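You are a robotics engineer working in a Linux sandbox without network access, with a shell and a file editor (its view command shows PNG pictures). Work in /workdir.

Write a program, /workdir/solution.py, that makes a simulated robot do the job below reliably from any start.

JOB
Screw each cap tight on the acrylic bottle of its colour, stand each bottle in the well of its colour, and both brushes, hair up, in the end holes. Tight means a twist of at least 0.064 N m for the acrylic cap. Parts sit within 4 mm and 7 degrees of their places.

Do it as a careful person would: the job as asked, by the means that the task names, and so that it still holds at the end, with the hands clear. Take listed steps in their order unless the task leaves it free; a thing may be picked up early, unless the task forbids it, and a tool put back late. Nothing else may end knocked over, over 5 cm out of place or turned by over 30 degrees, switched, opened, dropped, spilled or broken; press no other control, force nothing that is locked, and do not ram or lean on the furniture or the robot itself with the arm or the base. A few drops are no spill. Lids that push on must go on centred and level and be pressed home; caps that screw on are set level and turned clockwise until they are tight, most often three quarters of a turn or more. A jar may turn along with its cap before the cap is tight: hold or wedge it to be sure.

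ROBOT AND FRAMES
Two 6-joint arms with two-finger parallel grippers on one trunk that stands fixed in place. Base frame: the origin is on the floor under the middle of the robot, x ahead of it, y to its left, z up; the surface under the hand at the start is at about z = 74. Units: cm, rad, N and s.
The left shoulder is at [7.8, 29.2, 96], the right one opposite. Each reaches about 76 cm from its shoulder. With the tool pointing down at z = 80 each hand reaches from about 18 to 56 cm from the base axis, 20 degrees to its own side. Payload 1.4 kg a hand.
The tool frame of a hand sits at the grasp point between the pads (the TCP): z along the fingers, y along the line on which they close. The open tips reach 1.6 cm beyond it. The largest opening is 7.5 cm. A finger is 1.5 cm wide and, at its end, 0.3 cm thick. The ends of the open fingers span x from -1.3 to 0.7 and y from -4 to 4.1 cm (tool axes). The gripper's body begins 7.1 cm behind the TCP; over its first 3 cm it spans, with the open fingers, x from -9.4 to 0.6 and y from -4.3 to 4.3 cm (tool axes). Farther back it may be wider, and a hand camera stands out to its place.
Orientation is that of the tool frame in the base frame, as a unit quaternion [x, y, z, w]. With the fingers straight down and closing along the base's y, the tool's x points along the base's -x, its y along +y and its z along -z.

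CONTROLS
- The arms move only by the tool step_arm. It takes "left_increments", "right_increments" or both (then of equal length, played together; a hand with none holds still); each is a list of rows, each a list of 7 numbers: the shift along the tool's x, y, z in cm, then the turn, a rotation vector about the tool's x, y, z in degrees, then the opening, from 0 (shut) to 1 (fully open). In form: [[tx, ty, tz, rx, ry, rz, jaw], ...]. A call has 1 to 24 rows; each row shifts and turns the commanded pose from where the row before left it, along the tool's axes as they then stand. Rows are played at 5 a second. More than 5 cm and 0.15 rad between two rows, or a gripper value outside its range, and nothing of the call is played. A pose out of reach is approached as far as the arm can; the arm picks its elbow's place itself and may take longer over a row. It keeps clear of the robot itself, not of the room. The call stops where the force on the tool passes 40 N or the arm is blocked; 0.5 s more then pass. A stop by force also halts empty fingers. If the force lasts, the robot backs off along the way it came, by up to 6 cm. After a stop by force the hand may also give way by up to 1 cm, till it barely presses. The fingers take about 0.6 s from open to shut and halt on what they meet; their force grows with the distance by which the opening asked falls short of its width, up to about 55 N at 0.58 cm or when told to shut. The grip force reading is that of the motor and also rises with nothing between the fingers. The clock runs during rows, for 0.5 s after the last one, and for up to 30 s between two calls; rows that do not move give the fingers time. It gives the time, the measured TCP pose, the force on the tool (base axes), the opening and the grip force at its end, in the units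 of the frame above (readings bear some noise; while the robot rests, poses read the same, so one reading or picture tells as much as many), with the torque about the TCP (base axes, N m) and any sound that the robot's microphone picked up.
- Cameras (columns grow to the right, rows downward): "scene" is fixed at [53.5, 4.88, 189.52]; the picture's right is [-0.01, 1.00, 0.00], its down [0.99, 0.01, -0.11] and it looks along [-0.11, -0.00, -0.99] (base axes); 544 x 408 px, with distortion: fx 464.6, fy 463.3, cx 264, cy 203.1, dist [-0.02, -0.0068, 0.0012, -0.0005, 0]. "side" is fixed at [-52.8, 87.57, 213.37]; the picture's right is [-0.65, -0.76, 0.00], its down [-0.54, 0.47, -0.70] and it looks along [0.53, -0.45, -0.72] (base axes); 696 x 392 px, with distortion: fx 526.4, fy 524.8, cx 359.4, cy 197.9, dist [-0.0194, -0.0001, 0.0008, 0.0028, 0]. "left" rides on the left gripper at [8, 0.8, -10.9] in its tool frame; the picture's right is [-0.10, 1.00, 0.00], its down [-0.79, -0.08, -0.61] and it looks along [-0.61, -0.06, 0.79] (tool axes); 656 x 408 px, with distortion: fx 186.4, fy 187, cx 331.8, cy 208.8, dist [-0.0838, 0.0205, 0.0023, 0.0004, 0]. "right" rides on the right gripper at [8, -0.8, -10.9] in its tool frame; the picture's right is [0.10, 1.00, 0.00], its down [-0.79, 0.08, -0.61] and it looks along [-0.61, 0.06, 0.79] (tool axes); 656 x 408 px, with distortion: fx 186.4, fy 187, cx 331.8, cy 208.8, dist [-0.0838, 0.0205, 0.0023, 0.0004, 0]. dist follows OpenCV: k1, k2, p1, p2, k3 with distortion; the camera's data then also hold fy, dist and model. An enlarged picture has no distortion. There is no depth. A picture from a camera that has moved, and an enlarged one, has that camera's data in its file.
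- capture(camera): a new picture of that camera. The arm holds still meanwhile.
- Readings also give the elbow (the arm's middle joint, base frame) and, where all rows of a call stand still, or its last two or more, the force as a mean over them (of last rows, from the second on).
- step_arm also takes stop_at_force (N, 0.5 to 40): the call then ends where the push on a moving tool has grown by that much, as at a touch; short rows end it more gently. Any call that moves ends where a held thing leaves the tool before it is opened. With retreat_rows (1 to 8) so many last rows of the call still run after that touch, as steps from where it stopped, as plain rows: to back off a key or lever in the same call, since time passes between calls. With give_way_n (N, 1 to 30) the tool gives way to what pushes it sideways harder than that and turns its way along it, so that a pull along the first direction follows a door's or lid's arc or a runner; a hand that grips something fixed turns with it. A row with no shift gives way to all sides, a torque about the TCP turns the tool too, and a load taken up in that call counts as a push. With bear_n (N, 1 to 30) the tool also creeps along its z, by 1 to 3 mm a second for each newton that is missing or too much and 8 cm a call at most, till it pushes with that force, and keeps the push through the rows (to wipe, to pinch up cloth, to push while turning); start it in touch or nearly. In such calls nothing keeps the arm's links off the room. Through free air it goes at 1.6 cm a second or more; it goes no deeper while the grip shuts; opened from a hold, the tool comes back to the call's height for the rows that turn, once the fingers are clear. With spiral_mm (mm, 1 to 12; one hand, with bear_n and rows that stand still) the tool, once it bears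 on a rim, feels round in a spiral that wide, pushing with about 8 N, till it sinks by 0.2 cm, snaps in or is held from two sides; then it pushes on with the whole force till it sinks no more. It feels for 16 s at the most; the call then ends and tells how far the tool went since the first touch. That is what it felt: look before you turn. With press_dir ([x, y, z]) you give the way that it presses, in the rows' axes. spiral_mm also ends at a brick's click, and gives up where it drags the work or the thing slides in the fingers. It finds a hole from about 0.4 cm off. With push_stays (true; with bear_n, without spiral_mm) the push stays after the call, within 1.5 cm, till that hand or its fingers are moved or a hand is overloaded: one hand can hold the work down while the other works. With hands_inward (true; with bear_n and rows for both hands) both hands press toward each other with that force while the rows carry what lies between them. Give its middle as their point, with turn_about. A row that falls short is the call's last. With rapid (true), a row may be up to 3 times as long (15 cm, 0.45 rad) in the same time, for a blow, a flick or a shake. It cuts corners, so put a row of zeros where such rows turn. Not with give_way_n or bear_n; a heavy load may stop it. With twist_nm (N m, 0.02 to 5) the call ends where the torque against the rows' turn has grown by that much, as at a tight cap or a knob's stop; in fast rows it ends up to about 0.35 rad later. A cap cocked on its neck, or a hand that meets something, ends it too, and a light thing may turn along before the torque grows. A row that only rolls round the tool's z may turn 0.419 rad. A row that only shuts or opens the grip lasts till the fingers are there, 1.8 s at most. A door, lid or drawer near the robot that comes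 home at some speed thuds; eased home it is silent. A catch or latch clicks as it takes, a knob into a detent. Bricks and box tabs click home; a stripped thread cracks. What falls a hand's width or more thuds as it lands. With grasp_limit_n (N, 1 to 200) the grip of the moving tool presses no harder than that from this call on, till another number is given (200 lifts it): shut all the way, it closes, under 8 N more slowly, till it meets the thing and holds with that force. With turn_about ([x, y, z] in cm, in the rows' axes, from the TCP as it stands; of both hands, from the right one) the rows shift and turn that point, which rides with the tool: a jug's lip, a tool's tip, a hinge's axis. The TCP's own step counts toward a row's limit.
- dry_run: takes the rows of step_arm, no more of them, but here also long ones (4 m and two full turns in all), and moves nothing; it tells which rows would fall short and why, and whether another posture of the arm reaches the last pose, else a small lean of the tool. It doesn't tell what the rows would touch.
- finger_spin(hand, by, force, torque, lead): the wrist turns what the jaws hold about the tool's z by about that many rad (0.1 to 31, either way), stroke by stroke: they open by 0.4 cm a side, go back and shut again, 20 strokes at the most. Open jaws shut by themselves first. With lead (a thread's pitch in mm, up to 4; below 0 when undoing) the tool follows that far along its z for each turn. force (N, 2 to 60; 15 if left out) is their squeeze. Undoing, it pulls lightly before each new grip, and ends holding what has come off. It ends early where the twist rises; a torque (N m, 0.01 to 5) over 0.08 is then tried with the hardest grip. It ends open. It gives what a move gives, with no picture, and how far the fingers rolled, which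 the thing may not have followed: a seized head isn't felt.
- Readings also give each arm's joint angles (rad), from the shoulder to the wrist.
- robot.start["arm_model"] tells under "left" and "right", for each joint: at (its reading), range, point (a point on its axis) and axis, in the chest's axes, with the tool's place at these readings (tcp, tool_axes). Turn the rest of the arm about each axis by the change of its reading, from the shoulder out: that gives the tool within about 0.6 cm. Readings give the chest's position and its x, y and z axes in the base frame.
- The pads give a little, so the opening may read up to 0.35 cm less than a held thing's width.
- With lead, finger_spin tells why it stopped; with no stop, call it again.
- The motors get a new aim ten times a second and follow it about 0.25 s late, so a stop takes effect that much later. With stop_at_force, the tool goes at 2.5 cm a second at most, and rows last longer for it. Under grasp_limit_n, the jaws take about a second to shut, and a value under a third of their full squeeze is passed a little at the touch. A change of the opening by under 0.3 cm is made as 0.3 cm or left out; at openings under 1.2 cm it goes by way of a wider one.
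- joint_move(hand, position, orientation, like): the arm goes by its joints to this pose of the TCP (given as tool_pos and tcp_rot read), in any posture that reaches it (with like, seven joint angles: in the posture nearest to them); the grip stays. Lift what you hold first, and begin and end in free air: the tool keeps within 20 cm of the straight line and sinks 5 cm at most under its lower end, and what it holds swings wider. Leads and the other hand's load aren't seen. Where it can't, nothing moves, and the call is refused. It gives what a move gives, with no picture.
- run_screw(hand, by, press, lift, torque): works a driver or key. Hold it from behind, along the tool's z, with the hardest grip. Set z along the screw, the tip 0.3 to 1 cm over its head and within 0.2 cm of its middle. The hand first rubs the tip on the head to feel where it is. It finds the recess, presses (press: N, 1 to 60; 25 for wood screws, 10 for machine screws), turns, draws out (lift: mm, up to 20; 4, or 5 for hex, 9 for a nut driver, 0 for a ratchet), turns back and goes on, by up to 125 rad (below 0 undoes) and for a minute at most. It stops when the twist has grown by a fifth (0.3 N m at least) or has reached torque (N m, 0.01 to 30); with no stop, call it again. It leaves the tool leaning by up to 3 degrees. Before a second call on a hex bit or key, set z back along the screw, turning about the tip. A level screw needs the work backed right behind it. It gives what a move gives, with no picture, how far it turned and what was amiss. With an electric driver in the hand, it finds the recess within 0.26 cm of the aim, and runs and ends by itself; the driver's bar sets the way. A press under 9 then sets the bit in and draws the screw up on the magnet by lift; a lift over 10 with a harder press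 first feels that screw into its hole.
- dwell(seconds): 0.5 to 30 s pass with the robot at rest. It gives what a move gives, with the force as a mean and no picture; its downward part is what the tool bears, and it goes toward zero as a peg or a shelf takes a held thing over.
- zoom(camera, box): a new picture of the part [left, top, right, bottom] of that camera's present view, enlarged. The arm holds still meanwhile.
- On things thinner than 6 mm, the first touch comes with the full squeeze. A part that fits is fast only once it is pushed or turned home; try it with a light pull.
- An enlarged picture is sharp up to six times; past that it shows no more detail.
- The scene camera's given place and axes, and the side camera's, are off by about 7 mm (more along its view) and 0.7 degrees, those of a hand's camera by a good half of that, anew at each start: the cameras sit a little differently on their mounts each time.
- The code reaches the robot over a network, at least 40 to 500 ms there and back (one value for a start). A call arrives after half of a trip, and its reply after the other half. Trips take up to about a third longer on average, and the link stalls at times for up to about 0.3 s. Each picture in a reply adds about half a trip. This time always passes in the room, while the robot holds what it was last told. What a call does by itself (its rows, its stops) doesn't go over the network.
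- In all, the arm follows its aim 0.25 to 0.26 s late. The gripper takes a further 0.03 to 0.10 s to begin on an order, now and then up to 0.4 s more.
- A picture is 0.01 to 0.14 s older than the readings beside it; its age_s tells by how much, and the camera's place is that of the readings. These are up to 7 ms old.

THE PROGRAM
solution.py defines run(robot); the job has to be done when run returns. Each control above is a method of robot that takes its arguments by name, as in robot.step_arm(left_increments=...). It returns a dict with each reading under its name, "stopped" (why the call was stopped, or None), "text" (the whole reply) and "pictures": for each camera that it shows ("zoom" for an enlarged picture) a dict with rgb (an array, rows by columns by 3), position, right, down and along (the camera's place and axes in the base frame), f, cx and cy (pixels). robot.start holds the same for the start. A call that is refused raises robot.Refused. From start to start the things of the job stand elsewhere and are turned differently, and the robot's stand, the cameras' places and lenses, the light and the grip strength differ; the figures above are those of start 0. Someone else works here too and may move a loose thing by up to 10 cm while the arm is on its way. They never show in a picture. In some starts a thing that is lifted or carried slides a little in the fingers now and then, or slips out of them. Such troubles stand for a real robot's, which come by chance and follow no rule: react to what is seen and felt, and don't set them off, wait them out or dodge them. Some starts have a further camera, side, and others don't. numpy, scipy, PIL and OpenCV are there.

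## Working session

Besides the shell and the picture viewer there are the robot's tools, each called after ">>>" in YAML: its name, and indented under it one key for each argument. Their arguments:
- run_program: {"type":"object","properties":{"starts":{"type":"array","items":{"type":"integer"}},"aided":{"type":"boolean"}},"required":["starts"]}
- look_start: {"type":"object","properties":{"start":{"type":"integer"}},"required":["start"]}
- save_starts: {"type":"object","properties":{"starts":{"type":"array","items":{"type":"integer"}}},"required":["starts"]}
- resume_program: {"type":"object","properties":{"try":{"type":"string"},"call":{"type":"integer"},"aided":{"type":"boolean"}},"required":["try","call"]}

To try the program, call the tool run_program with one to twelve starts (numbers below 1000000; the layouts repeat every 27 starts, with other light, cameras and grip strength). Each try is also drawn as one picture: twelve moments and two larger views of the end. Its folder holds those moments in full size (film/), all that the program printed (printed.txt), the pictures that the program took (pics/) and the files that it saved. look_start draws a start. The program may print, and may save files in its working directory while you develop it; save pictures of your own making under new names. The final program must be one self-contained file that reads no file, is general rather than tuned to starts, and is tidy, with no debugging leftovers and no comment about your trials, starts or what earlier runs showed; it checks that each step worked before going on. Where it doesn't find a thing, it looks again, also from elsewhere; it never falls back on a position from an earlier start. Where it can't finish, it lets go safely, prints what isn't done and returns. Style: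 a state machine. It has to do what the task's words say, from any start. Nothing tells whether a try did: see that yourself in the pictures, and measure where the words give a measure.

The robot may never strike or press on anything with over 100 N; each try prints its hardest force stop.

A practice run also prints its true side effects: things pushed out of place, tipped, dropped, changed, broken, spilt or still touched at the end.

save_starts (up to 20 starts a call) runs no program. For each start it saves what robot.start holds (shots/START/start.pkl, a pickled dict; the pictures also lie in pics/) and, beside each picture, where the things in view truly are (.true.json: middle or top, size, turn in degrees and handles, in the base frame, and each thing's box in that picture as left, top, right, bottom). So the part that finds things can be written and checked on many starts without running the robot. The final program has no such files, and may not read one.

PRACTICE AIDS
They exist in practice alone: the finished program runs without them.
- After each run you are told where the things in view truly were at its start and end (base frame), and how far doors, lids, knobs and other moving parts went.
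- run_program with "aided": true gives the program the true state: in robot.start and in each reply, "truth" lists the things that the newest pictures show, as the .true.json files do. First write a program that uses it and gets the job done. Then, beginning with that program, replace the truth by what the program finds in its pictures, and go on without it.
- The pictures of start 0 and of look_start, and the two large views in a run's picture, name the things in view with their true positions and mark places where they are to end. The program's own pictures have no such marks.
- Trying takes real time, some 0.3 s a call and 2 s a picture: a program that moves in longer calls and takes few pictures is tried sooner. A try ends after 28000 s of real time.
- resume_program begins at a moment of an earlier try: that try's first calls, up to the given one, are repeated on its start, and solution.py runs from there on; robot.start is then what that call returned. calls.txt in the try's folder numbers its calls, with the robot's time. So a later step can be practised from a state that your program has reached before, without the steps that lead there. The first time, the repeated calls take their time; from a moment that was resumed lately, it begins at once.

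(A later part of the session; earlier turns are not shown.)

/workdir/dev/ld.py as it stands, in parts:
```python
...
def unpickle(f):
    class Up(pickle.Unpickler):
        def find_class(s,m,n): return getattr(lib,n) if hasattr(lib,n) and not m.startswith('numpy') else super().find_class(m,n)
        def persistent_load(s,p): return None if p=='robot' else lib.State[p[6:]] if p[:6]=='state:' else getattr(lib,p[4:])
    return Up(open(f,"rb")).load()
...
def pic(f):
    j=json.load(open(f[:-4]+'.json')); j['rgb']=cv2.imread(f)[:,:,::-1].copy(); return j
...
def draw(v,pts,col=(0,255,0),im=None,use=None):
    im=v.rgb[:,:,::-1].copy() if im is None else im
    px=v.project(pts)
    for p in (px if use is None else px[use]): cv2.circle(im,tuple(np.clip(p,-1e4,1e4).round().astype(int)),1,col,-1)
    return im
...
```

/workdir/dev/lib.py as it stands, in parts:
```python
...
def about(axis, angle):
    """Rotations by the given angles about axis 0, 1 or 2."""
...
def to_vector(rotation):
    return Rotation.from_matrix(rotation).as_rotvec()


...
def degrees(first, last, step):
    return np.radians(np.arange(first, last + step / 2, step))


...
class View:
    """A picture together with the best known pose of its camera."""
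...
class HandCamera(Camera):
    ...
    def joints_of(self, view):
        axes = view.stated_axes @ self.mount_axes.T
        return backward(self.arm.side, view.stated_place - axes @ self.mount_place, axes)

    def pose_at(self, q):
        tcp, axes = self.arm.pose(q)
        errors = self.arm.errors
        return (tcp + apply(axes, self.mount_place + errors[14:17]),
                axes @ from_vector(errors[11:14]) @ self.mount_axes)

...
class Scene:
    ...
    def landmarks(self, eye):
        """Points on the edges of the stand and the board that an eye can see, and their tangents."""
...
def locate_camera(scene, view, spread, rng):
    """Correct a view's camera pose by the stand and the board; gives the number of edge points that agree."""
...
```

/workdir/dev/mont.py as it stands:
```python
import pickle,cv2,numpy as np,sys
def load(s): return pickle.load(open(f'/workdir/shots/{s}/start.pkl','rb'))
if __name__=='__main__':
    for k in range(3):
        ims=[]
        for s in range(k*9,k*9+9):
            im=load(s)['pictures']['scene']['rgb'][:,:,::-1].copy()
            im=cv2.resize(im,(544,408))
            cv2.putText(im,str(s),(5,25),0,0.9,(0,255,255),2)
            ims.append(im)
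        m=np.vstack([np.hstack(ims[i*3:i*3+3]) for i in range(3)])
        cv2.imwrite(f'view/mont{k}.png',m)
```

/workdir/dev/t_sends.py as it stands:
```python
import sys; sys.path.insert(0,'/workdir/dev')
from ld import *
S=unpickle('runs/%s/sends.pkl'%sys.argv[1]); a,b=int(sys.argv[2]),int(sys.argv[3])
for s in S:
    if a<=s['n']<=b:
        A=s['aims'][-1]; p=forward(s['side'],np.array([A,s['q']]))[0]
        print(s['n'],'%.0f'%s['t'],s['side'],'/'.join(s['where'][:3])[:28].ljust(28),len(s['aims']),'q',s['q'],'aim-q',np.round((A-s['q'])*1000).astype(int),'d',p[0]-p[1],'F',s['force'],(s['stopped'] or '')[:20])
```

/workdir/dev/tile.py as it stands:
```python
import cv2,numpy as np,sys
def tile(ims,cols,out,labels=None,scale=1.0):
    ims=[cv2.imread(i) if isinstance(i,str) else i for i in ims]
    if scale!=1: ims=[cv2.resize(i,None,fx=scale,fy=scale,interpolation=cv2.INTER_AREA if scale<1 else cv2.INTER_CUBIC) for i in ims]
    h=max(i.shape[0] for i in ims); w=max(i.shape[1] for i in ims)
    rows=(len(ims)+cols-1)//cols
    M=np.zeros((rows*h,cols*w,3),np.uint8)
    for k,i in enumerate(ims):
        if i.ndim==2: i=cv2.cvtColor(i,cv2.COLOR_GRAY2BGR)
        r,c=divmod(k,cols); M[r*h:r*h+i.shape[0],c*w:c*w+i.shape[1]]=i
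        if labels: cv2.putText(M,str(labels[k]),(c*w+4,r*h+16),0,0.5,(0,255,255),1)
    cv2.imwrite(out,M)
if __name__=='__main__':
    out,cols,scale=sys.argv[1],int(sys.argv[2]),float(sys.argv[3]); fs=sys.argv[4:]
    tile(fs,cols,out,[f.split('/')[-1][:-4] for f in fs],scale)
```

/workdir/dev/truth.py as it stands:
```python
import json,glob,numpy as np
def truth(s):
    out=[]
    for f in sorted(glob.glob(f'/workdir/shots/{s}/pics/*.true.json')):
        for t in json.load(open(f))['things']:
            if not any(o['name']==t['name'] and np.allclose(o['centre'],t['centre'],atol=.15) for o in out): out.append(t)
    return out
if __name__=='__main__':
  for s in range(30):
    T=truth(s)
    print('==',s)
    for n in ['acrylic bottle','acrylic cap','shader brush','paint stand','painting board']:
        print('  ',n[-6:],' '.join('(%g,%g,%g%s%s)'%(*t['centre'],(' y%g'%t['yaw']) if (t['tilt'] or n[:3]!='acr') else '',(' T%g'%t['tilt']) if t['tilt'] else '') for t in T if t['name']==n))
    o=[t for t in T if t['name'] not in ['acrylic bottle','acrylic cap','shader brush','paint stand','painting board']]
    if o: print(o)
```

```bash
cd /workdir && sed -n '335,343p' runs/021_start13/calls.txt | cut -c1-400; python3 dev/t_sends.py 021_start13 330 350 | cut -c1-200; cat dev/t_rec.py; cat dev/t_res.py
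```

```text
335 673.8 s step_arm
336 675.1 s step_arm
337 677.4 s step_arm
338 682.2 s step_arm
339 682.4 s zoom
340 685.3 s step_arm
341 685.5 s zoom
342 686.8 s joint_move
343 691.2 s step_arm
330 667 1 grip/approach/pick           2 q [0.03 0.16 2.2  0.17 1.61 0.01] aim-q [ 3  8 -8 -5 10  8] d [0.31 0.   0.01] F [0.4 1.2 1.9] 
331 669 1 follow/move/approach         5 q [ 0.04  0.28  2.28 -0.02  1.62  0.01] aim-q [  0   3   0 -11   8   0] d [ 0.17  0.11 -0.02] F [0.  0.5 2.7] 
333 671 1 follow/glide/close_on        7 q [ 0.03  0.42  2.21 -0.08  1.61  0.01] aim-q [ -3   5  -6  -9 -10   5] d [ 0.37 -0.08  0.06] F [-4.7  0.5  2.3] 
334 672 1 settle/close_on/pick         3 q [ 0.03  0.42  2.21 -0.08  1.61  0.01] aim-q [ -2   2   1 -12  -9   6] d [ 0.19 -0.11  0.  ] F [-3.6 -0.2  3.4] 
335 674 1 settle/close_on/pick         3 q [ 0.03  0.42  2.2  -0.08  1.61  0.01] aim-q [ -2  -4   6 -13  -9   6] d [ 0.1 -0.1  0.1] F [-0.7 -1.2 -0.5] 
336 675 1 settle/close_on/pick         3 q [ 0.03  0.42  2.21 -0.08  1.61  0.01] aim-q [ -1  -4   5 -12  -9   6] d [ 0.15 -0.16  0.14] F [ 4.5 -1.5 -2.4] 
337 677 1 grip/close_on/pick           2 q [ 0.02  0.42  2.21 -0.08  1.6   0.01] aim-q [  1  -3   3 -14  -4   6] d [ 0.23 -0.14  0.17] F [ 3.6 -1.2  0.3] 
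338 682 1 follow/move/come_over        20 q [ 0.63  1.09  0.48  1.01  1.48 -0.13] aim-q [  6  -2   5 -31  -4  -7] d [ 0.28 -0.67  0.23] F [ 8.7 -6.5  1.1] 
340 685 1 follow/move/bring            7 q [ 0.64  1.01  0.94  0.57  1.49 -0.12] aim-q [  2  16 -21  34   8  11] d [-0.34  0.23 -0.53] F [-9.   7.5  0.6] 
343 691 1 follow/move/come_over        18 q [ 0.    0.18  1.93  0.44  1.6  -0.01] aim-q [  2 -10   1 -13   7   9] d [0.32 0.   0.49] F [ 7.4 -0.2  0.8] 
345 693 1 follow/move/come_over        3 q [ 0.01  0.12  2.06  0.29  1.6  -0.01] aim-q [  2  -9   2 -20   8  14] d [0.41 0.01 0.5 ] F [ 7.3 -0.3  0.4] 
347 696 1 follow/move/bring            7 q [ 0.01  0.28  2.24 -0.05  1.6  -0.  ] aim-q [  3  -2   5 -22   9   9] d [ 0.3  -0.01  0.16] F [0.1 1.  2.2] 
349 697 1 follow/glide/line_up         3 q [ 0.01  0.28  2.25 -0.06  1.6  -0.  ] aim-q [  1  -6   0 -19   7   1] d [0.47 0.06 0.45] F [ 5.2  0.1 -2.8] 
350 699 1 settle/line_up/lower         3 q [ 0.02  0.28  2.25 -0.07  1.61 -0.  ] aim-q [ -2  -7   3 -21   3   0] d [0.42 0.11 0.43] F [ 4.4  0.9 -1.7] 
import sys; sys.path.insert(0,'/workdir/dev')
from ld import *
def finger_mask(view):
    (tcp,axes),gap=view.hand
    mask=np.zeros(view.rgb.shape[:2],np.uint8)
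    finger=np.array([(x,gap/2+y,z+0.05) for z,back,thick in FINGER for x in (back-0.1,FINGER_FRONT+0.1) for y in (-0.05,thick+0.15)])
    palm=np.stack(grid([-9.6,0.8],[-6,6],[-5.6,-8]),1)
    for part in (finger,finger*[1,-1,1],palm):
        cv2.fillConvexPoly(mask,cv2.convexHull(np.clip(view.project(tcp+part@axes.T),-2e4,2e4).astype(np.int32)),1)
    return mask.astype(np.float32)
_IDX={}
def picfile(run,v):
    if run not in _IDX: _IDX[run]=[(f[:-5]+'.png',json.load(open(f))) for f in sorted(glob.glob('/workdir/runs/%s/pics/*_zoom.json'%run))]
    return min(_IDX[run],key=lambda e:norm(e[1]['position']-v.stated_place)+10*norm(e[1]['along']-v.stated_axes[:,2])+abs(e[1]['f']-v.focal[0])+abs(e[1]['cx']-v.centre[0])+abs(e[1]['cy']-v.centre[1]))[0]
def hydrate(run,v):
    v.rgb=cv2.imread(picfile(run,v))[:,:,::-1].copy(); v.hidden=finger_mask(v) if hasattr(v,'hand') else None
    return v
def records(run): return unpickle('/workdir/runs/%s/rec.pkl'%run)
def show(v,th,solids=(),size=420,dots=True):
    p,t,u=th.shape.outline(th.middle,th.axis,v.place); px,n=project_edges(v,p,t)
    u=u&v.shows(px,4)&in_sight(p,v.place,solids); off,found=nearest_edges(v.softened,px,n,2.5)
    allp=v.project(p); c=(allp.min(0)+allp.max(0))/2; r=np.ptp(allp,axis=0).max()*.58
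    M=np.array([[size/2/r,0,size/2-c[0]*size/2/r],[0,size/2/r,size/2-c[1]*size/2/r]])
    out=cv2.warpAffine(np.clip(v.rgb[:,:,::-1]*1.3,0,255).astype(np.uint8),M,(size,size),flags=cv2.INTER_CUBIC)
    if dots:
      for x,ok in zip(px[u],(found&(np.abs(off)<1.3))[u]): cv2.circle(out,tuple((M@np.append(x,1)).round().astype(int).clip(-999,999)),1 if ok else 2,(0,255,0) if ok else (0,0,255),-1)
    return out
if __name__=='__main__':
    run=sys.argv[1]; R=records(run); ims=[];labs=[]
    for c in map(int,sys.argv[2:]):
        rs=[r for r in R if r['views'][0].call==c and r['slack']<.01]
        for name in sorted({r['thing'].shape.name for r in rs}):
            r=max([r for r in rs if r['thing'].shape.name==name],key=lambda r:r['share']); v=hydrate(run,r['views'][0])
            ims.append(show(v,r['out'],r['solids'])); labs.append('%d %.2f %.0fpx/cm'%(c,r['share'],v.scale_at(r['out'].middle)))
    tile(ims,4,'view/a.png',labs)
import sys; sys.path.insert(0,'/workdir/dev')
from t_rec import *
import copy,collections
D=unpickle('/workdir/dev/close20.pkl')
def wet(d):
    v=copy.copy(d['view']); v.rgb=cv2.imread(d['file'])[:,:,::-1].copy(); v.hidden=finger_mask(v); return v
if __name__=='__main__':
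  for kind in sys.argv[1:]:
    res=collections.defaultdict(list)
    for d in D:
        if d['kind']!=kind or d['share']<.7 or d['out'].tilt()>.1: continue
        v=wet(d); f=fit_thing(d['out'],[v],d['solids'],(.5,.5,.5,.005,.005)); th=f.thing; sh=th.shape
        p,t,u=sh.outline(th.middle,th.axis,v.place); px,n=project_edges(v,p,t)
        u=u&v.shows(px,4)&in_sight(p,v.place,d['solids']+[th]); off,found=nearest_edges(v.softened,px,n,4)
        h=(p-th.at(0))@th.axis; out=unit(p-th.at(h)); sign=np.sign(dot(v.project(p+.01*out)-px,n))
        near=dot(out,unit(v.place-p)*[1,1,0])>0
        for i in np.flatnonzero(u):
            key=('side',round(h[i]*2)/2,'') if i<sh.sides.shape[1] else ('rim',round(h[i],2),'near' if near[i] else 'far')
            res[key].append(off[i]*sign[i]/v.scale_at(p[i])*10 if found[i] else np.nan)
    print(kind)
    for k in sorted(res):
        a=np.array(res[k]); print('  ',k,len(a),'found %.2f'%np.isfinite(a).mean(),'mm: q25/50/75',np.nanpercentile(a,[25,50,75]))
```

```bash
cd /workdir && cat > dev/t_arm.py <<'E'
import sys; sys.path.insert(0,'/workdir/dev')
from t_rec import *
run,ck,side=sys.argv[1],sys.argv[2],sys.argv[3]
job=unpickle('/workdir/runs/%s/ck_%s.pkl'%(run,ck)); sc=job.scene
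arm=[a for a in job.worker.arms if a.name==side][0]; cam=arm.camera
print(np.degrees(arm.errors[:6]),arm.errors[17:])
rng=np.random.default_rng(0); out=[]
for f in sorted(glob.glob('/workdir/runs/%s/pics/*_zoom.json'%run)):
    j=json.load(open(f))
    if j['position'][2]>150: continue
    v=View(pic(f[:-5]+'.png')); q=cam.joints_of(v)
    # which arm? the stated pose must be consistent with the arm's plane
    other=[a for a in job.worker.arms if a is not arm][0]
    if (j.get('camera') or j.get('name') or side)!=side and 'camera' in j: continue
    v.place,v.axes=cam.pose_at(q) if np.isfinite(q).all() else (None,None)
    if v.place is None: continue
    p0,a0=v.place,v.axes
    n=locate_camera(sc,v,(0.012,0.35),rng) or locate_camera(sc,v,(0.05,1.5),rng)
    if n<90: continue
    d=to_vector(v.axes@a0.T); plane=about(2,-arm.side*q[0])
    print(f[-13:-10],'n%4d'%n,'q',q,'pitch %.2f'%(q[1]+q[2]+q[3]-np.pi),'turn(deg, arm plane)',np.degrees(d@plane),'shift',(v.place-p0)@plane)
E
cat runs/021_start13/pics/$(ls runs/021_start13/pics | grep zoom.json | sed -n 20p); ls runs/021_start13/pics | wc -l
```

```text
{"position": [32.42, -1.25, 96.55], "right": [0.448, 0.8182, 0.3605], "down": [0.1694, -0.4736, 0.8644], "along": [0.8778, -0.3261, -0.3506], "f": 272.5, "cx": 172.3, "cy": 336.1, "age_s": 0.109}360
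```

```bash
cd /workdir && time python3 dev/t_arm.py 021_start13 327 left 2>&1 | cut -c1-170 | head -90
```

```text
[ 0.29  0.07 -1.43 -3.55 -1.31  1.07] [0. 0.]
016 n 468 q [0.59 0.29 1.76 0.41 1.64 0.02] pitch -0.68 turn(deg, arm plane) [-3.26  5.92  1.22] shift [ 1.49  0.68 -0.6 ]
022 n 376 q [0.58 0.24 1.92 0.53 1.72 2.44] pitch -0.46 turn(deg, arm plane) [-2.99  5.41  1.2 ] shift [ 2.11  1.94 -2.01]
029 n 457 q [0.79 0.41 1.62 0.51 2.04 0.29] pitch -0.60 turn(deg, arm plane) [-3.29  4.88  1.41] shift [ 1.26  1.47 -0.56]
044 n 473 q [0.61 0.7  1.07 0.87 1.55 0.17] pitch -0.49 turn(deg, arm plane) [-0.02 -0.05 -0.13] shift [0.1  0.07 0.06]
047 n 411 q [ 0.3   0.71  1.15  1.12  0.94 -1.62] pitch -0.17 turn(deg, arm plane) [0.06 0.03 0.  ] shift [ 0.2  -0.1   0.12]
051 n 429 q [0.75 0.94 0.62 1.38 2.   1.76] pitch -0.19 turn(deg, arm plane) [ 0.01 -0.11  0.18] shift [ 0.06  0.14 -0.04]
055 n 384 q [ 0.93  1.    0.65  1.34  1.98 -1.17] pitch -0.15 turn(deg, arm plane) [0.01 0.01 0.37] shift [0.16 0.18 0.07]
059 n 334 q [0.32 0.5  1.52 0.83 1.44 1.79] pitch -0.30 turn(deg, arm plane) [ 0.18 -0.11 -0.04] shift [-0.07 -0.09 -0.  ]
063 n 329 q [ 0.7   0.61  1.24  0.97  1.54 -1.38] pitch -0.32 turn(deg, arm plane) [-0.38  0.05  0.24] shift [0.22 0.17 0.14]
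067 n 462 q [0.74 0.53 1.5  0.67 2.05 1.24] pitch -0.44 turn(deg, arm plane) [-0.    0.03  0.17] shift [-0.06  0.19  0.13]
069 n 349 q [0.25 1.   0.65 1.34 1.25 1.23] pitch -0.16 turn(deg, arm plane) [-0.04 -2.18  0.19] shift [0.14 0.14 0.55]
072 n 437 q [ 0.42  0.37  1.74  0.48  1.21 -0.74] pitch -0.55 turn(deg, arm plane) [-0.02  0.1   0.36] shift [-0.02  0.14  0.17]
074 n 465 q [0.88 0.83 0.97 0.93 2.07 0.28] pitch -0.41 turn(deg, arm plane) [ 0.06 -0.02 -0.04] shift [0.07 0.03 0.08]
076 n 392 q [ 0.38  0.95  0.72  1.14  1.08 -0.35] pitch -0.33 turn(deg, arm plane) [ 0.02 -0.18  0.24] shift [-0.09  0.13 -0.15]
079 n 381 q [0.56 0.64 1.15 1.07 1.77 1.62] pitch -0.29 turn(deg, arm plane) [ 0.02 -0.03  0.18] shift [ 0.18  0.1  -0.02]
081 n 410 q [ 0.72  0.4   1.73  0.38  1.7  -0.36] pitch -0.62 turn(deg, arm plane) [ 0.01 -0.03  0.27] shift [-0.08  0.21  0.17]
084 n 360 q [ 0.52  0.97  0.61  1.39  1.25 -1.33] pitch -0.17 turn(deg, arm plane) [-0.19 -4.98  0.05] shift [ 1.1  -0.02  2.31]
086 n 468 q [0.51 0.43 1.6  0.58 1.62 0.76] pitch -0.53 turn(deg, arm plane) [-0.02  0.06 -0.17] shift [-0.04  0.03  0.1 ]
089 n 433 q [ 0.76  0.72  1.11  0.99  1.83 -0.57] pitch -0.32 turn(deg, arm plane) [-0.17 -0.18  0.16] shift [0.1  0.17 0.07]
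115 n 365 q [ 0.68  0.58  1.29  0.72  1.64 -0.32] pitch -0.55 turn(deg, arm plane) [-2.85  5.87  1.  ] shift [ 1.5   0.85 -0.62]
119 n 335 q [0.6  0.32 1.76 0.73 1.78 2.75] pitch -0.33 turn(deg, arm plane) [-2.75  5.3   0.72] shift [ 2.01  1.87 -2.25]
133 n 458 q [0.67 0.7  1.07 0.86 1.61 0.17] pitch -0.51 turn(deg, arm plane) [ 0.04 -0.05 -0.05] shift [0.11 0.07 0.05]
136 n 372 q [ 0.34  0.95  0.71  1.37  0.9  -1.6 ] pitch -0.11 turn(deg, arm plane) [0.05 0.06 0.07] shift [-0.13 -0.03 -0.13]
139 n 357 q [0.29 0.42 1.67 0.68 1.37 1.76] pitch -0.37 turn(deg, arm plane) [ 0.03 -0.1  -0.14] shift [-0.15 -0.12  0.04]
141 n 396 q [0.74 0.86 0.85 1.28 2.09 1.82] pitch -0.15 turn(deg, arm plane) [ 0.05 -0.14 -0.06] shift [ 0.09 -0.12 -0.02]
145 n 344 q [ 0.75  1.    0.6   1.35  1.59 -1.38] pitch -0.19 turn(deg, arm plane) [-0.18  0.04  0.31] shift [-0.13  0.18 -0.08]
147 n 378 q [ 0.51  0.48  1.53  0.79  1.34 -1.51] pitch -0.34 turn(deg, arm plane) [0.17 4.91 0.22] shift [-1.65  0.07 -2.32]
151 n 378 q [0.38 0.94 0.71 1.31 1.39 1.66] pitch -0.18 turn(deg, arm plane) [ 0.17 -0.04 -0.06] shift [-0.13 -0.14 -0.14]
153 n 412 q [ 0.39  0.73  1.16  0.83  1.07 -0.37] pitch -0.43 turn(deg, arm plane) [0.02 0.04 0.25] shift [ 0.07  0.12 -0.05]
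155 n 464 q [0.77 0.49 1.56 0.65 2.13 1.18] pitch -0.44 turn(deg, arm plane) [0.01 0.11 0.13] shift [-0.08  0.13  0.11]
187 n 349 q [-0.16  0.46  1.44  1.34  1.2   0.63] pitch 0.10 turn(deg, arm plane) [ 0.   -0.   -0.18] shift [-0.02  0.02  0.06]
189 n 113 q [0.15 0.68 1.15 1.14 1.7  1.76] pitch -0.17 turn(deg, arm plane) [-0.15  0.02  0.08] shift [0.09 0.1  0.09]
191 n  92 q [-0.41  0.58  1.31  1.34  1.29 -0.54] pitch 0.09 turn(deg, arm plane) [ 0.11 -0.18 -0.11] shift [-0.07 -0.09  0.03]
196 n 247 q [-0.18  0.77  1.18  1.3   1.6   0.07] pitch 0.11 turn(deg, arm plane) [ 0.13  0.01 -0.3 ] shift [-0.09 -0.06  0.02]
204 n 443 q [ 0.1   0.8   0.97  1.47  1.58 -0.44] pitch 0.10 turn(deg, arm plane) [-0.18  0.08  0.01] shift [ 0.08  0.03 -0.04]
206 n 270 q [ 0.1   0.9   1.13  1.21  1.58 -0.44] pitch 0.09 turn(deg, arm plane) [-0.34  0.14 -0.16] shift [-0.1   0.06  0.04]
208 n 266 q [ 0.09  0.9   1.13  1.22  1.58 -0.44] pitch 0.11 turn(deg, arm plane) [-0.39 -0.06 -0.19] shift [-0.08 -0.05 -0.05]
228 n 242 q [0.55 0.38 1.67 1.18 1.87 2.05] pitch 0.08 turn(deg, arm plane) [-2.33  5.35  0.55] shift [ 1.3   1.43 -1.02]
250 n 445 q [0.05 0.65 1.3  1.12 1.6  0.04] pitch -0.07 turn(deg, arm plane) [-0.12 -0.01  0.02] shift [-0.09  0.13  0.1 ]
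256 n  94 q [0.06 0.65 1.29 1.13 1.6  0.05] pitch -0.07 turn(deg, arm plane) [-0.22  0.22  0.04] shift [-0.05  0.15  0.11]
268 n  94 q [-0.05  0.71  1.26  1.28  1.59  1.3 ] pitch 0.11 turn(deg, arm plane) [ 0.31  0.05 -0.18] shift [-0.18 -0.11  0.06]
374 n 390 q [0.03 0.16 2.2  0.17 1.62 0.01] pitch -0.60 turn(deg, arm plane) [-0.08 -0.13  0.12] shift [-0.29  0.1   0.33]
387 n 300 q [ 0.64  1.01  0.95  0.58  1.49 -0.12] pitch -0.60 turn(deg, arm plane) [-0.02  1.78 -0.  ] shift [-1.07  0.18 -1.03]
390 n 395 q [ 0.    0.18  1.93  0.44  1.6  -0.01] pitch -0.59 turn(deg, arm plane) [-0.1  0.  -0.1] shift [-0.07  0.02  0.18]
392 n 375 q [ 0.01  0.12  2.06  0.29  1.6  -0.01] pitch -0.67 turn(deg, arm plane) [-0.15  0.03  0.14] shift [-0.16  0.1   0.22]
432 n 293 q [-0.21  0.48  1.53  1.29  1.2   0.94] pitch 0.15 turn(deg, arm plane) [ 0.08 -0.02 -0.17] shift [-0.13 -0.02  0.11]
435 n  99 q [0.17 0.85 0.85 1.35 1.74 1.69] pitch -0.09 turn(deg, arm plane) [-0.68 -0.1  -0.39] shift [-0.16  0.1  -0.05]
441 n 387 q [ 0.01  0.17  2.18  0.21  1.6  -0.  ] pitch -0.58 turn(deg, arm plane) [-0.01 -0.04  0.35] shift [-0.24  0.13  0.28]
451 n 224 q [ 0.64  1.08  0.5   0.99  1.49 -0.12] pitch -0.57 turn(deg, arm plane) [-0.19 -4.66 -0.  ] shift [0.63 0.06 1.68]
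453 n 244 q [ 0.63  0.99  0.95  0.48  1.48 -0.11] pitch -0.72 turn(deg, arm plane) [-0.15  5.32 -0.14] shift [-2.67  0.02 -2.54]
457 n 345 q [ 0.01  0.03  2.22  0.08  1.6  -0.01] pitch -0.81 turn(deg, arm plane) [-0.13  0.04 -0.14] shift [-0.21  0.02  0.26]
492 n 378 q [ 0.62  0.41  1.58  0.49  1.67 -0.33] pitch -0.66 turn(deg, arm plane) [-3.32  5.95  1.34] shift [ 1.34  0.68 -1.01]
497 n 283 q [-0.06  0.53  1.45  1.25  1.3   0.71] pitch 0.09 turn(deg, arm plane) [ 0.07  0.05 -0.2 ] shift [-0.09  0.02  0.13]
499 n 106 q [0.06 0.83 0.95 1.3  1.58 1.79] pitch -0.06 turn(deg, arm plane) [-0.21  0.13  0.04] shift [ 0.06  0.19 -0.02]
505 n 360 q [ 0.01  0.08  2.39 -0.08  1.6  -0.  ] pitch -0.75 turn(deg, arm plane) [-0.02  0.1   0.38] shift [-0.31  0.07  0.46]
538 n 345 q [-0.16  0.37  1.57  1.25  1.22  0.66] pitch 0.05 turn(deg, arm plane) [ 0.01  0.   -0.18] shift [-0.05  0.01  0.08]
540 n 118 q [0.07 0.76 1.08 1.2  1.59 1.85] pitch -0.10 turn(deg, arm plane) [0.04 0.   0.2 ] shift [0.03 0.05 0.02]
547 n 388 q [ 0.01  0.16  2.2   0.2   1.59 -0.  ] pitch -0.58 turn(deg, arm plane) [-0.17 -0.08  0.17] shift [-0.27  0.11  0.27]
557 n 226 q [ 0.64  1.06  0.54  0.96  1.49 -0.12] pitch -0.58 turn(deg, arm plane) [-0.17 -3.91  0.02] shift [0.68 0.   1.52]
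559 n 272 q [ 0.64  1.01  0.94  0.55  1.49 -0.12] pitch -0.64 turn(deg, arm plane) [-0.1   2.8   0.04] shift [-1.55  0.22 -1.41]
real	0m13.348s
user	0m13.007s
sys	0m0.516s
```

```bash
cd /workdir && python3 - <<'E'
import sys; sys.path.insert(0,'/workdir/dev')
from ld import *
for f in sorted(glob.glob('runs/0[12]*/sends.pkl')):
    try: S=unpickle(f)
    except Exception as e: print(f,e); continue
    tot=0
    for i,s in enumerate(S):
        if s['where'][1] in('move','park') and len(s['aims'])>2 and np.abs(s['aims'][-1]-s['aims'][-2]).max()==0:
            tot+=1
            d=(s['aims'][-1]-s['q'])*1000
            if np.abs(d).max()>27:
                step=np.abs(np.diff(s['aims'],axis=0))
                print(f[5:16],s['n'],s['side'],'/'.join(s['where'][1:3]),len(s['aims']),'q',s['q'],'aim-q',d.round().astype(int),'maxstep',step.max(0)[1:4],'last',step[-3][1:4] if len(step)>2 else '')
    print(f,tot)
E
```

```text
020_start1/ 561 1 move/look_at 7 q [0.29 0.66 1.08 1.12 1.35 1.16] aim-q [  0  23 -36   8   9   9] maxstep [0.04 0.06 0.03] last [0.04 0.06 0.03]
runs/020_start1/sends.pkl 169
020_start13 127 -1 move/look_at 8 q [0.2  0.98 0.67 1.32 1.26 1.83] aim-q [  3  16 -27  23  -4  10] maxstep [0.06 0.1  0.01] last [0.06 0.1  0.01]
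020_start13 166 -1 park/move 21 q [-1.59  0.13  1.68  1.33  1.58 -0.04] aim-q [ 19 -48 -23  78   0  25] maxstep [0.03 0.02 0.04] last [0.03 0.02 0.04]
020_start13 274 -1 move/come_over 22 q [1.12 0.83 1.23 0.35 1.77 0.29] aim-q [  -7   58 -193  121    8    7] maxstep [0.02 0.01 0.02] last [0.01 0.01 0.02]
020_start13 277 -1 move/approach 7 q [1.12 0.9  1.3  0.22 1.77 0.29] aim-q [  -7   33 -154  108    1   -4] maxstep [0.05 0.1  0.06] last [0.02 0.03 0.05]
020_start13 289 -1 move/come_over 20 q [0.48 0.54 1.51 0.65 2.12 0.92] aim-q [  13   32 -151  113   14   26] maxstep [0.03 0.15 0.13] last [0.03 0.06 0.  ]
020_start13 292 -1 move/come_over 18 q [1.06 1.   0.67 0.77 1.56 0.04] aim-q [  1 -20  38 -23  -4  -4] maxstep [0.04 0.05 0.  ] last [0.03 0.05 0.  ]
runs/020_start13/sends.pkl 85
020_start2/ 83 1 move/come_over 12 q [0.99 0.95 0.88 0.68 1.67 0.12] aim-q [ -1  -1  16 -28   5   7] maxstep [0.01 0.01 0.02] last [0.01 0.01 0.02]
020_start2/ 374 -1 move/look_at 9 q [-0.28  0.81  0.89  1.34  1.68  1.34] aim-q [-1 -9 29 -8  6  7] maxstep [0.05 0.08 0.  ] last [0.05 0.07 0.  ]
020_start2/ 463 -1 move/look_at 11 q [0.11 0.57 1.37 1.39 1.48 1.05] aim-q [  0 -17  28  -6   7 -13] maxstep [0.02 0.03 0.02] last [0.02 0.03 0.02]
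runs/020_start2/sends.pkl 124
020_start26 36 1 move/calibrate 10 q [ 1.1   0.98  0.69  1.1   1.79 -0.91] aim-q [  0  18 -38  12  15   8] maxstep [0.   0.   0.01] last [0.   0.   0.01]
020_start26 80 -1 move/look_at 17 q [ 0.38  0.99  0.6   1.13  1.24 -1.43] aim-q [ -2  16 -29  14 -10 -12] maxstep [0.04 0.05 0.01] last [0.04 0.05 0.01]
020_start26 296 1 move/come_over 9 q [ 0.53  1.    0.63  1.4   1.87 -1.48] aim-q [13 -3 -7 83 16 16] maxstep [0.03 0.14 0.13] last [0.02 0.04 0.02]
020_start26 441 -1 move/look_at 16 q [0.2  1.02 0.6  1.14 1.3  1.57] aim-q [ -2  20 -48  19 -17   6] maxstep [0.07 0.08 0.02] last [0.07 0.08 0.02]
020_start26 446 1 move/look_at 12 q [-0.21  0.88  0.81  1.12  1.27  1.57] aim-q [ -4  21 -31   3 -12  10] maxstep [0.03 0.04 0.01] last [0.03 0.03 0.01]
020_start26 534 -1 move/look_at 18 q [ 0.59  0.91  0.68  1.16  1.63 -1.55] aim-q [-11  24 -47  12   1 -15] maxstep [0.04 0.04 0.01] last [0.04 0.04 0.01]
runs/020_start26/sends.pkl 220
020_start5/ 94 1 move/come_over 12 q [0.23 1.   0.56 1.31 1.55 0.02] aim-q [   8 -754 1150 -384   -5   19] maxstep [0.17 0.26 0.13] last [0.1  0.16 0.06]
020_start5/ 304 -1 move/come_over 18 q [0.31 0.2  1.72 0.93 1.77 0.34] aim-q [  60   84   34 -359  154  296] maxstep [0.03 0.01 0.12] last [0.02 0.01 0.09]
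020_start5/ 370 -1 move/come_over 16 q [ 0.17 -0.    2.22 -0.07  1.25 -0.1 ] aim-q [  0  -7   9 -29  -5  -9] maxstep [0.03 0.07 0.13] last [0.03 0.07 0.13]
020_start5/ 451 -1 move/come_over 16 q [ 0.09 -0.02  2.22  0.42  2.38  0.99] aim-q [ -1  -5   7 -27  19   1] maxstep [0.03 0.06 0.11] last [0.01 0.04 0.07]
020_start5/ 683 1 move/look_at 13 q [0.24 0.69 0.96 1.31 1.27 1.15] aim-q [ 11 -23  30 -12 -13  16] maxstep [0.02 0.03 0.  ] last [0.02 0.02 0.  ]
runs/020_start5/sends.pkl 184
020_start9/ 287 1 move/come_over 10 q [ 0.13  0.18  1.92  1.35  1.53 -0.05] aim-q [-222  306 -407  131   20   21] maxstep [0.09 0.12 0.12] last [0.09 0.12 0.03]
020_start9/ 303 -1 move/look_at 13 q [-0.36  0.59  1.33  1.27  1.46  1.74] aim-q [  3 -11  28 -20  -2   9] maxstep [0.03 0.04 0.01] last [0.03 0.04 0.01]
020_start9/ 334 -1 move/look_at 12 q [-0.66  0.59  1.23  1.32  1.64  1.47] aim-q [  2 -15  29 -22 -12   6] maxstep [0.01 0.02 0.01] last [0.01 0.02 0.01]
020_start9/ 358 -1 move/look_at 8 q [0.01 0.72 1.2  1.31 1.27 1.69] aim-q [  2  -9  28 -23 -22  11] maxstep [0.09 0.09 0.01] last [0.09 0.09 0.01]
020_start9/ 421 -1 move/look_at 9 q [-0.35  0.59  1.2   1.37  2.05  1.19] aim-q [  0 -14  27 -10   3   6] maxstep [0.   0.01 0.  ] last [0.   0.01 0.  ]
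020_start9/ 513 -1 move/look_at 8 q [-0.54  0.92  0.73  1.24  1.47  1.66] aim-q [ -6 -17  49 -37 -18   0] maxstep [0.07 0.09 0.02] last [0.07 0.09 0.02]
020_start9/ 515 -1 move/look_at 10 q [-0.14  0.8   0.92  1.11  2.2   1.52] aim-q [  0 -28  35 -20   0 -10] maxstep [0.02 0.03 0.02] last [0.02 0.03 0.02]
020_start9/ 517 -1 move/look_at 16 q [-0.55  0.9   0.75  1.03  1.16 -0.05] aim-q [ -2 -20  52 -34 -22  -9] maxstep [0.01 0.01 0.01] last [0.01 0.01 0.01]
runs/020_start9/sends.pkl 227
runs/021_start1/sends.pkl 154
021_start13 63 1 move/calibrate 11 q [ 0.53  1.    0.56  1.41  1.25 -1.33] aim-q [ -2 -17  31 -27 -12 -15] maxstep [0.07 0.14 0.12] last [0.07 0.14 0.12]
021_start13 114 1 move/calibrate 16 q [ 0.75  1.04  0.53  1.39  1.59 -1.38] aim-q [ -1 -13  35 -22  -9 -12] maxstep [0.01 0.01 0.  ] last [0.01 0.01 0.  ]
021_start13 338 1 move/come_over 20 q [ 0.63  1.09  0.48  1.01  1.48 -0.13] aim-q [  6  -2   5 -31  -4  -7] maxstep [0.07 0.11 0.12] last [0.07 0.11 0.04]
021_start13 340 1 move/bring 7 q [ 0.64  1.01  0.94  0.57  1.49 -0.12] aim-q [  2  16 -21  34   8  11] maxstep [0.04 0.16 0.12] last [0.01 0.06 0.07]
021_start13 375 -1 move/look_at 8 q [-0.07  0.86  0.89  1.32  1.47  1.87] aim-q [  3  13 -37  16  -8  12] maxstep [0.08 0.11 0.  ] last [0.08 0.11 0.  ]
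021_start13 402 1 move/come_over 20 q [ 0.63  1.11  0.45  1.01  1.48 -0.13] aim-q [  0 -25  45 -41  -7  -7] maxstep [0.07 0.11 0.12] last [0.07 0.11 0.04]
021_start13 404 1 move/bring 7 q [ 0.63  0.99  0.93  0.48  1.48 -0.11] aim-q [  4  30  -5 110  14   4] maxstep [0.05 0.18 0.13] last [0.02 0.06 0.07]
021_start13 433 -1 move/look_at 11 q [-0.35  0.9   0.71  1.36  1.67  1.6 ] aim-q [ -2  19 -35  27  11   7] maxstep [0.06 0.09 0.02] last [0.06 0.09 0.02]
021_start13 504 1 move/come_over 20 q [ 0.64  1.08  0.51  0.98  1.48 -0.12] aim-q [ -1  10 -29  -4  -7 -10] maxstep [0.07 0.11 0.12] last [0.07 0.11 0.04]
021_start13 506 1 move/bring 7 q [ 0.64  1.    0.93  0.53  1.49 -0.12] aim-q [ -3  24 -23  66   6   1] maxstep [0.04 0.16 0.12] last [0.02 0.06 0.07]
runs/021_start13/sends.pkl 129
runs/021_start2/sends.pkl 94
021_start21 44 1 move/calibrate 14 q [ 1.17  1.    0.63  1.4   2.05 -0.61] aim-q [ -1 -12  29 -14  11  -8] maxstep [0.01 0.02 0.01] last [0.01 0.02 0.01]
runs/021_start21/sends.pkl 138
021_start26 89 1 move/look_at 14 q [0.38 1.01 0.63 0.73 1.91 0.73] aim-q [ -1 -11  36 -21  10  -8] maxstep [0.02 0.03 0.02] last [0.02 0.03 0.02]
021_start26 91 1 move/come_over 12 q [ 0.18  1.03  0.7   1.36  1.53 -0.01] aim-q [ -4  11 -30  23  -9 -15] maxstep [0.   0.   0.07] last [0.   0.   0.07]
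runs/021_start26/sends.pkl 62
021_start5/ 43 1 move/calibrate 16 q [ 0.79  1.    0.59  1.33  1.41 -1.27] aim-q [  0  20 -32  27   6  -7] maxstep [0.02 0.04 0.02] last [0.02 0.04 0.02]
021_start5/ 327 1 move/come_over 20 q [0.78 0.84 0.93 0.69 1.54 0.05] aim-q [ -1  21 -37  21  -2 -10] maxstep [0.08 0.1  0.13] last [0.06 0.09 0.03]
021_start5/ 399 1 move/come_over 19 q [ 1.14  1.02  0.74  1.44  1.86 -0.36] aim-q [  4 -11  29 -17  14  -6] maxstep [0.12 0.11 0.04] last [0.09 0.07 0.04]
021_start5/ 410 1 move/bring 4 q [ 0.99  0.88  1.37 -0.46  2.02  0.16] aim-q [  2   0  14 -29   9 -12] maxstep [0.03 0.02 0.06] last [0.03 0.02 0.06]
021_start5/ 437 -1 move/look_at 10 q [-0.59  0.68  1.17  1.12  1.48  1.54] aim-q [  0  22 -35   9   9  11] maxstep [0.04 0.05 0.01] last [0.04 0.05 0.01]
runs/021_start5/sends.pkl 102
```

```bash
cd /workdir && cat > solution.py <<'E'
import numpy as np
np.set_printoptions(precision=3,suppress=True,linewidth=200)
def run(robot):
    r=robot.start
    print(r['t'],np.array(r['left_joint angles']))
    for i in range(14):
        r=robot.zoom(camera='left',box=[0,0,656,408]) if i<8 else robot.dwell(seconds=0.5)
        print(r['t'],np.array(r['left_joint angles']),r['left_tool_pos'],r['left_ft_force'])
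E
```

```text
(no output)
```

>>> resume_program:
  try: "021_start13"
  call: 402
  aided: true

```text
start 13: the program crashed; ended at 784 s after 1 calls; force stops 0; side effects: acrylic yellow is still touched; picture: runs/022_start13/film.png
truly, at the start (base frame, cm): acrylic bottle middle [50.1, -35.7, 79.0], turned 160.0 degrees; acrylic bottle middle [32.6, 14.7, 79.0], turned 75.0 degrees; acrylic bottle middle [36.6, -28.4, 79.0], turned -54.0 degrees; acrylic bottle middle [43.8, 37.4, 79.0], turned -106.0 degrees; acrylic bottle middle [38.1, 23.2, 79.0], turned 17.0 degrees; shader brush middle [36.0, -1.7, 76.3], turned -1.0 degrees; shader brush middle [40.8, -1.7, 76.3], turned -1.0 degrees; acrylic cap middle [37.0, 35.7, 75.6], turned 8.0 degrees; acrylic cap middle [63.2, -20.3, 75.6], turned 51.0 degrees; acrylic cap middle [38.5, 18.1, 75.6], turned -7.0 degrees; acrylic cap middle [39.6, -19.2, 75.6], turned 50.0 degrees; acrylic cap middle [31.0, -10.6, 75.5], turned -49.0 degrees; painting board middle [48.0, -2.0, 75.1], turned -90.0 degrees; paint stand middle [52.6, -2.0, 77.9], turned -90.0 degrees
truly, at the end (base frame, cm): acrylic bottle middle [50.1, -35.7, 79.0], turned 160.0 degrees; acrylic bottle middle [32.6, 14.7, 79.0], turned 75.0 degrees; acrylic bottle middle [36.6, -28.4, 79.0], turned -54.0 degrees; acrylic bottle middle [53.0, -7.5, 92.3], turned 140.0 degrees; acrylic bottle middle [38.1, 23.2, 79.0], turned 17.0 degrees; shader brush middle [36.0, -1.7, 76.3], turned -1.0 degrees; shader brush middle [40.8, -1.7, 76.3], turned -1.0 degrees; acrylic cap middle [37.0, 35.7, 75.6], turned 8.0 degrees; acrylic cap middle [63.2, -20.3, 75.6], turned 51.0 degrees; acrylic cap middle [38.5, 18.1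, 75.6], turned -8.0 degrees; acrylic cap middle [53.0, -7.5, 96.6], turned 71.0 degrees; acrylic cap middle [31.0, -10.6, 75.5], turned -49.0 degrees; paint stand middle [52.6, -2.0, 77.9], turned -90.0 degrees; painting board middle [48.0, -2.0, 75.1], turned -90.0 degrees; paint stand leaflet middle [82.6, 9.7, 87.3], turned -92.0 degrees
784.1 [ 0.635  1.101  0.     0.463  1.005  1.485 -0.126]
Traceback (most recent call last):
  File "solution.py", line 8, in run
    print(r['t'],np.array(r['left_joint angles']),r['left_tool_pos'],r['left_ft_force'])
          ~^^^^^
KeyError: 't'
```

```bash
cd /workdir && cat > solution.py <<'E'
import numpy as np
np.set_printoptions(precision=3,suppress=True,linewidth=200)
def run(robot):
    r=robot.start
    print(r['t'],np.array(r['left_joint angles']))
    for i in range(16):
        if i<8:
            r=robot.zoom(camera='left',box=[0,0,656,408]); p=r['pictures']['zoom']
            if i==0: print(list(r), r['text'][:300])
            print(p['position'],p['along'],p['age_s'])
        else:
            r=robot.dwell(seconds=0.5)
            print(r['t'],np.array(r['left_joint angles']),r['left_tool_pos'],r['left_ft_force'])
E
```

```text
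(no output)
```

>>> resume_program:
  try: "021_start13"
  call: 402
  aided: true

```text
start 13: the program ran to its end; ended at 796 s after 16 calls; force stops 0; side effects: acrylic yellow is still touched; picture: runs/023_start13/film.png
truly, at the start (base frame, cm): acrylic bottle middle [50.1, -35.7, 79.0], turned 160.0 degrees; acrylic bottle middle [32.6, 14.7, 79.0], turned 75.0 degrees; acrylic bottle middle [36.6, -28.4, 79.0], turned -54.0 degrees; acrylic bottle middle [43.8, 37.4, 79.0], turned -106.0 degrees; acrylic bottle middle [38.1, 23.2, 79.0], turned 17.0 degrees; shader brush middle [36.0, -1.7, 76.3], turned -1.0 degrees; shader brush middle [40.8, -1.7, 76.3], turned -1.0 degrees; acrylic cap middle [37.0, 35.7, 75.6], turned 8.0 degrees; acrylic cap middle [63.2, -20.3, 75.6], turned 51.0 degrees; acrylic cap middle [38.5, 18.1, 75.6], turned -7.0 degrees; acrylic cap middle [39.6, -19.2, 75.6], turned 50.0 degrees; acrylic cap middle [31.0, -10.6, 75.5], turned -49.0 degrees; painting board middle [48.0, -2.0, 75.1], turned -90.0 degrees; paint stand middle [52.6, -2.0, 77.9], turned -90.0 degrees
truly, at the end (base frame, cm): acrylic bottle middle [50.1, -35.7, 79.0], turned 160.0 degrees; acrylic bottle middle [32.6, 14.7, 79.0], turned 75.0 degrees; acrylic bottle middle [36.6, -28.4, 79.0], turned -54.0 degrees; acrylic bottle middle [52.0, -6.7, 90.0], turned 140.0 degrees; acrylic bottle middle [38.1, 23.2, 79.0], turned 17.0 degrees; shader brush middle [36.0, -1.7, 76.3], turned -1.0 degrees; shader brush middle [40.8, -1.7, 76.3], turned -1.0 degrees; acrylic cap middle [37.0, 35.7, 75.6], turned 8.0 degrees; acrylic cap middle [63.2, -20.3, 75.6], turned 51.0 degrees; acrylic cap middle [38.5, 18.1, 75.6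], turned -8.0 degrees; acrylic cap middle [52.1, -6.8, 94.4], turned 71.0 degrees; acrylic cap middle [31.0, -10.6, 75.5], turned -49.0 degrees; paint stand middle [52.6, -2.0, 77.9], turned -90.0 degrees; painting board middle [48.0, -2.0, 75.1], turned -90.0 degrees; paint stand leaflet middle [82.6, 9.7, 87.3], turned -92.0 degrees
784.1 [ 0.635  1.101  0.     0.463  1.005  1.485 -0.126]
['stopped', 'text', '0.93 times; it has an f, cx and cy of its own', 'truth', 'pictures'] 0.93 times; it has an f, cx and cy of its own
[44.81  3.78 96.28] [ 0.622 -0.711 -0.33 ] 0.108
[44.81  3.78 96.28] [ 0.622 -0.711 -0.33 ] 0.117
[44.81  3.78 96.29] [ 0.622 -0.711 -0.33 ] 0.106
[44.76  3.81 96.21] [ 0.62  -0.71  -0.334] 0.116
[44.76  3.81 96.21] [ 0.62  -0.71  -0.334] 0.115
[44.76  3.81 96.21] [ 0.62  -0.71  -0.334] 0.104
[44.75  3.81 96.21] [ 0.62  -0.71  -0.334] 0.126
[44.75  3.81 96.21] [ 0.62  -0.71  -0.334] 0.115
787.7 [ 0.635  1.1    0.     0.468  1.005  1.485 -0.126] [53.18, -5.84, 91.41] [6.6, -4.6, 0.0]
788.8 [ 0.635  1.1    0.     0.469  1.005  1.484 -0.126] [53.18, -5.84, 91.41] [6.5, -6.4, 0.6]
790.0 [ 0.635  1.1    0.     0.469  1.005  1.484 -0.126] [53.18, -5.84, 91.42] [5.9, -5.2, -0.5]
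791.2 [ 0.635  1.1    0.     0.469  1.005  1.484 -0.126] [53.18, -5.84, 91.42] [5.8, -5.0, -0.6]
792.4 [ 0.635  1.1    0.     0.469  1.005  1.484 -0.126] [53.18, -5.84, 91.42] [4.5, -4.3, -0.9]
793.6 [ 0.635  1.1    0.     0.469  1.005  1.484 -0.126] [53.18, -5.84, 91.43] [4.9, -3.8, 0.2]
794.8 [ 0.635  1.1    0.     0.469  1.005  1.484 -0.126] [53.18, -5.84, 91.43] [4.4, -4.1, -0.5]
796.0 [ 0.635  1.1    0.     0.469  1.005  1.484 -0.126] [53.18, -5.84, 91.44] [3.6, -4.6, -0.4]
```

```bash
cd /workdir && ls runs/023_start13/pics | head -20; cat runs/023_start13/calls.txt | tail -18 | head -10; python3 - <<'E'
import sys; sys.path.insert(0,'/workdir/dev')
from t_rec import *
job=unpickle('/workdir/runs/021_start13/ck_391.pkl'); sc=job.scene
arm=job.worker.arms[0]; cam=arm.camera; rng=np.random.default_rng(0); ims=[]
for f in sorted(glob.glob('/workdir/runs/023_start13/pics/*_zoom.json')):
    v=View(pic(f[:-5]+'.png')); q=cam.joints_of(v); v.place,v.axes=cam.pose_at(q); p0,a0=v.place,v.axes
    ims.append(draw(v,sc.landmarks(v.place)[0]))
    n=locate_camera(sc,v,(0.012,0.35),rng) or locate_camera(sc,v,(0.05,1.5),rng)
    d=to_vector(v.axes@a0.T); plane=about(2,-arm.side*q[0])
    print(f[-13:-10],'n%4d'%n,'q',q,'turn',np.degrees(d@plane),'shift',(v.place-p0)@plane)
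tile(ims[:4],2,'view/a.png',list('0123'))
E
```

```text
453_zoom.json
453_zoom.png
454_zoom.json
454_zoom.png
455_zoom.json
455_zoom.png
456_zoom.json
456_zoom.png
457_zoom.json
457_zoom.png
458_zoom.json
458_zoom.png
459_zoom.json
459_zoom.png
460_zoom.json
460_zoom.png
401 778.9 s step_arm
402 784.1 s step_arm
403 784.3 s zoom
404 784.6 s zoom
405 784.9 s zoom
406 785.2 s zoom
407 785.5 s zoom
408 785.8 s zoom
409 786.1 s zoom
410 786.4 s zoom
453 n 225 q [ 0.64  1.08  0.49  0.99  1.49 -0.12] turn [-0.17 -4.65  0.05] shift [0.62 0.05 1.69]
454 n 253 q [ 0.64  1.08  0.5   0.99  1.49 -0.12] turn [-0.09 -2.88  0.09] shift [0.14 0.06 0.98]
455 n 276 q [ 0.64  1.08  0.49  0.99  1.49 -0.12] turn [-0.03 -1.18  0.08] shift [-0.35  0.07  0.22]
456 n 301 q [ 0.64  1.08  0.5   0.99  1.49 -0.12] turn [-0.    0.22  0.06] shift [-0.79  0.09 -0.38]
457 n 298 q [ 0.64  1.08  0.5   0.99  1.49 -0.12] turn [-0.01  0.34  0.06] shift [-0.8   0.09 -0.4 ]
458 n 299 q [ 0.64  1.08  0.5   0.99  1.49 -0.12] turn [0.01 0.33 0.07] shift [-0.8   0.09 -0.39]
459 n 298 q [ 0.64  1.08  0.5   0.99  1.49 -0.12] turn [0.02 0.34 0.08] shift [-0.8   0.09 -0.39]
460 n 302 q [ 0.64  1.08  0.5   0.99  1.49 -0.12] turn [0.02 0.32 0.07] shift [-0.81  0.09 -0.4 ]
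```

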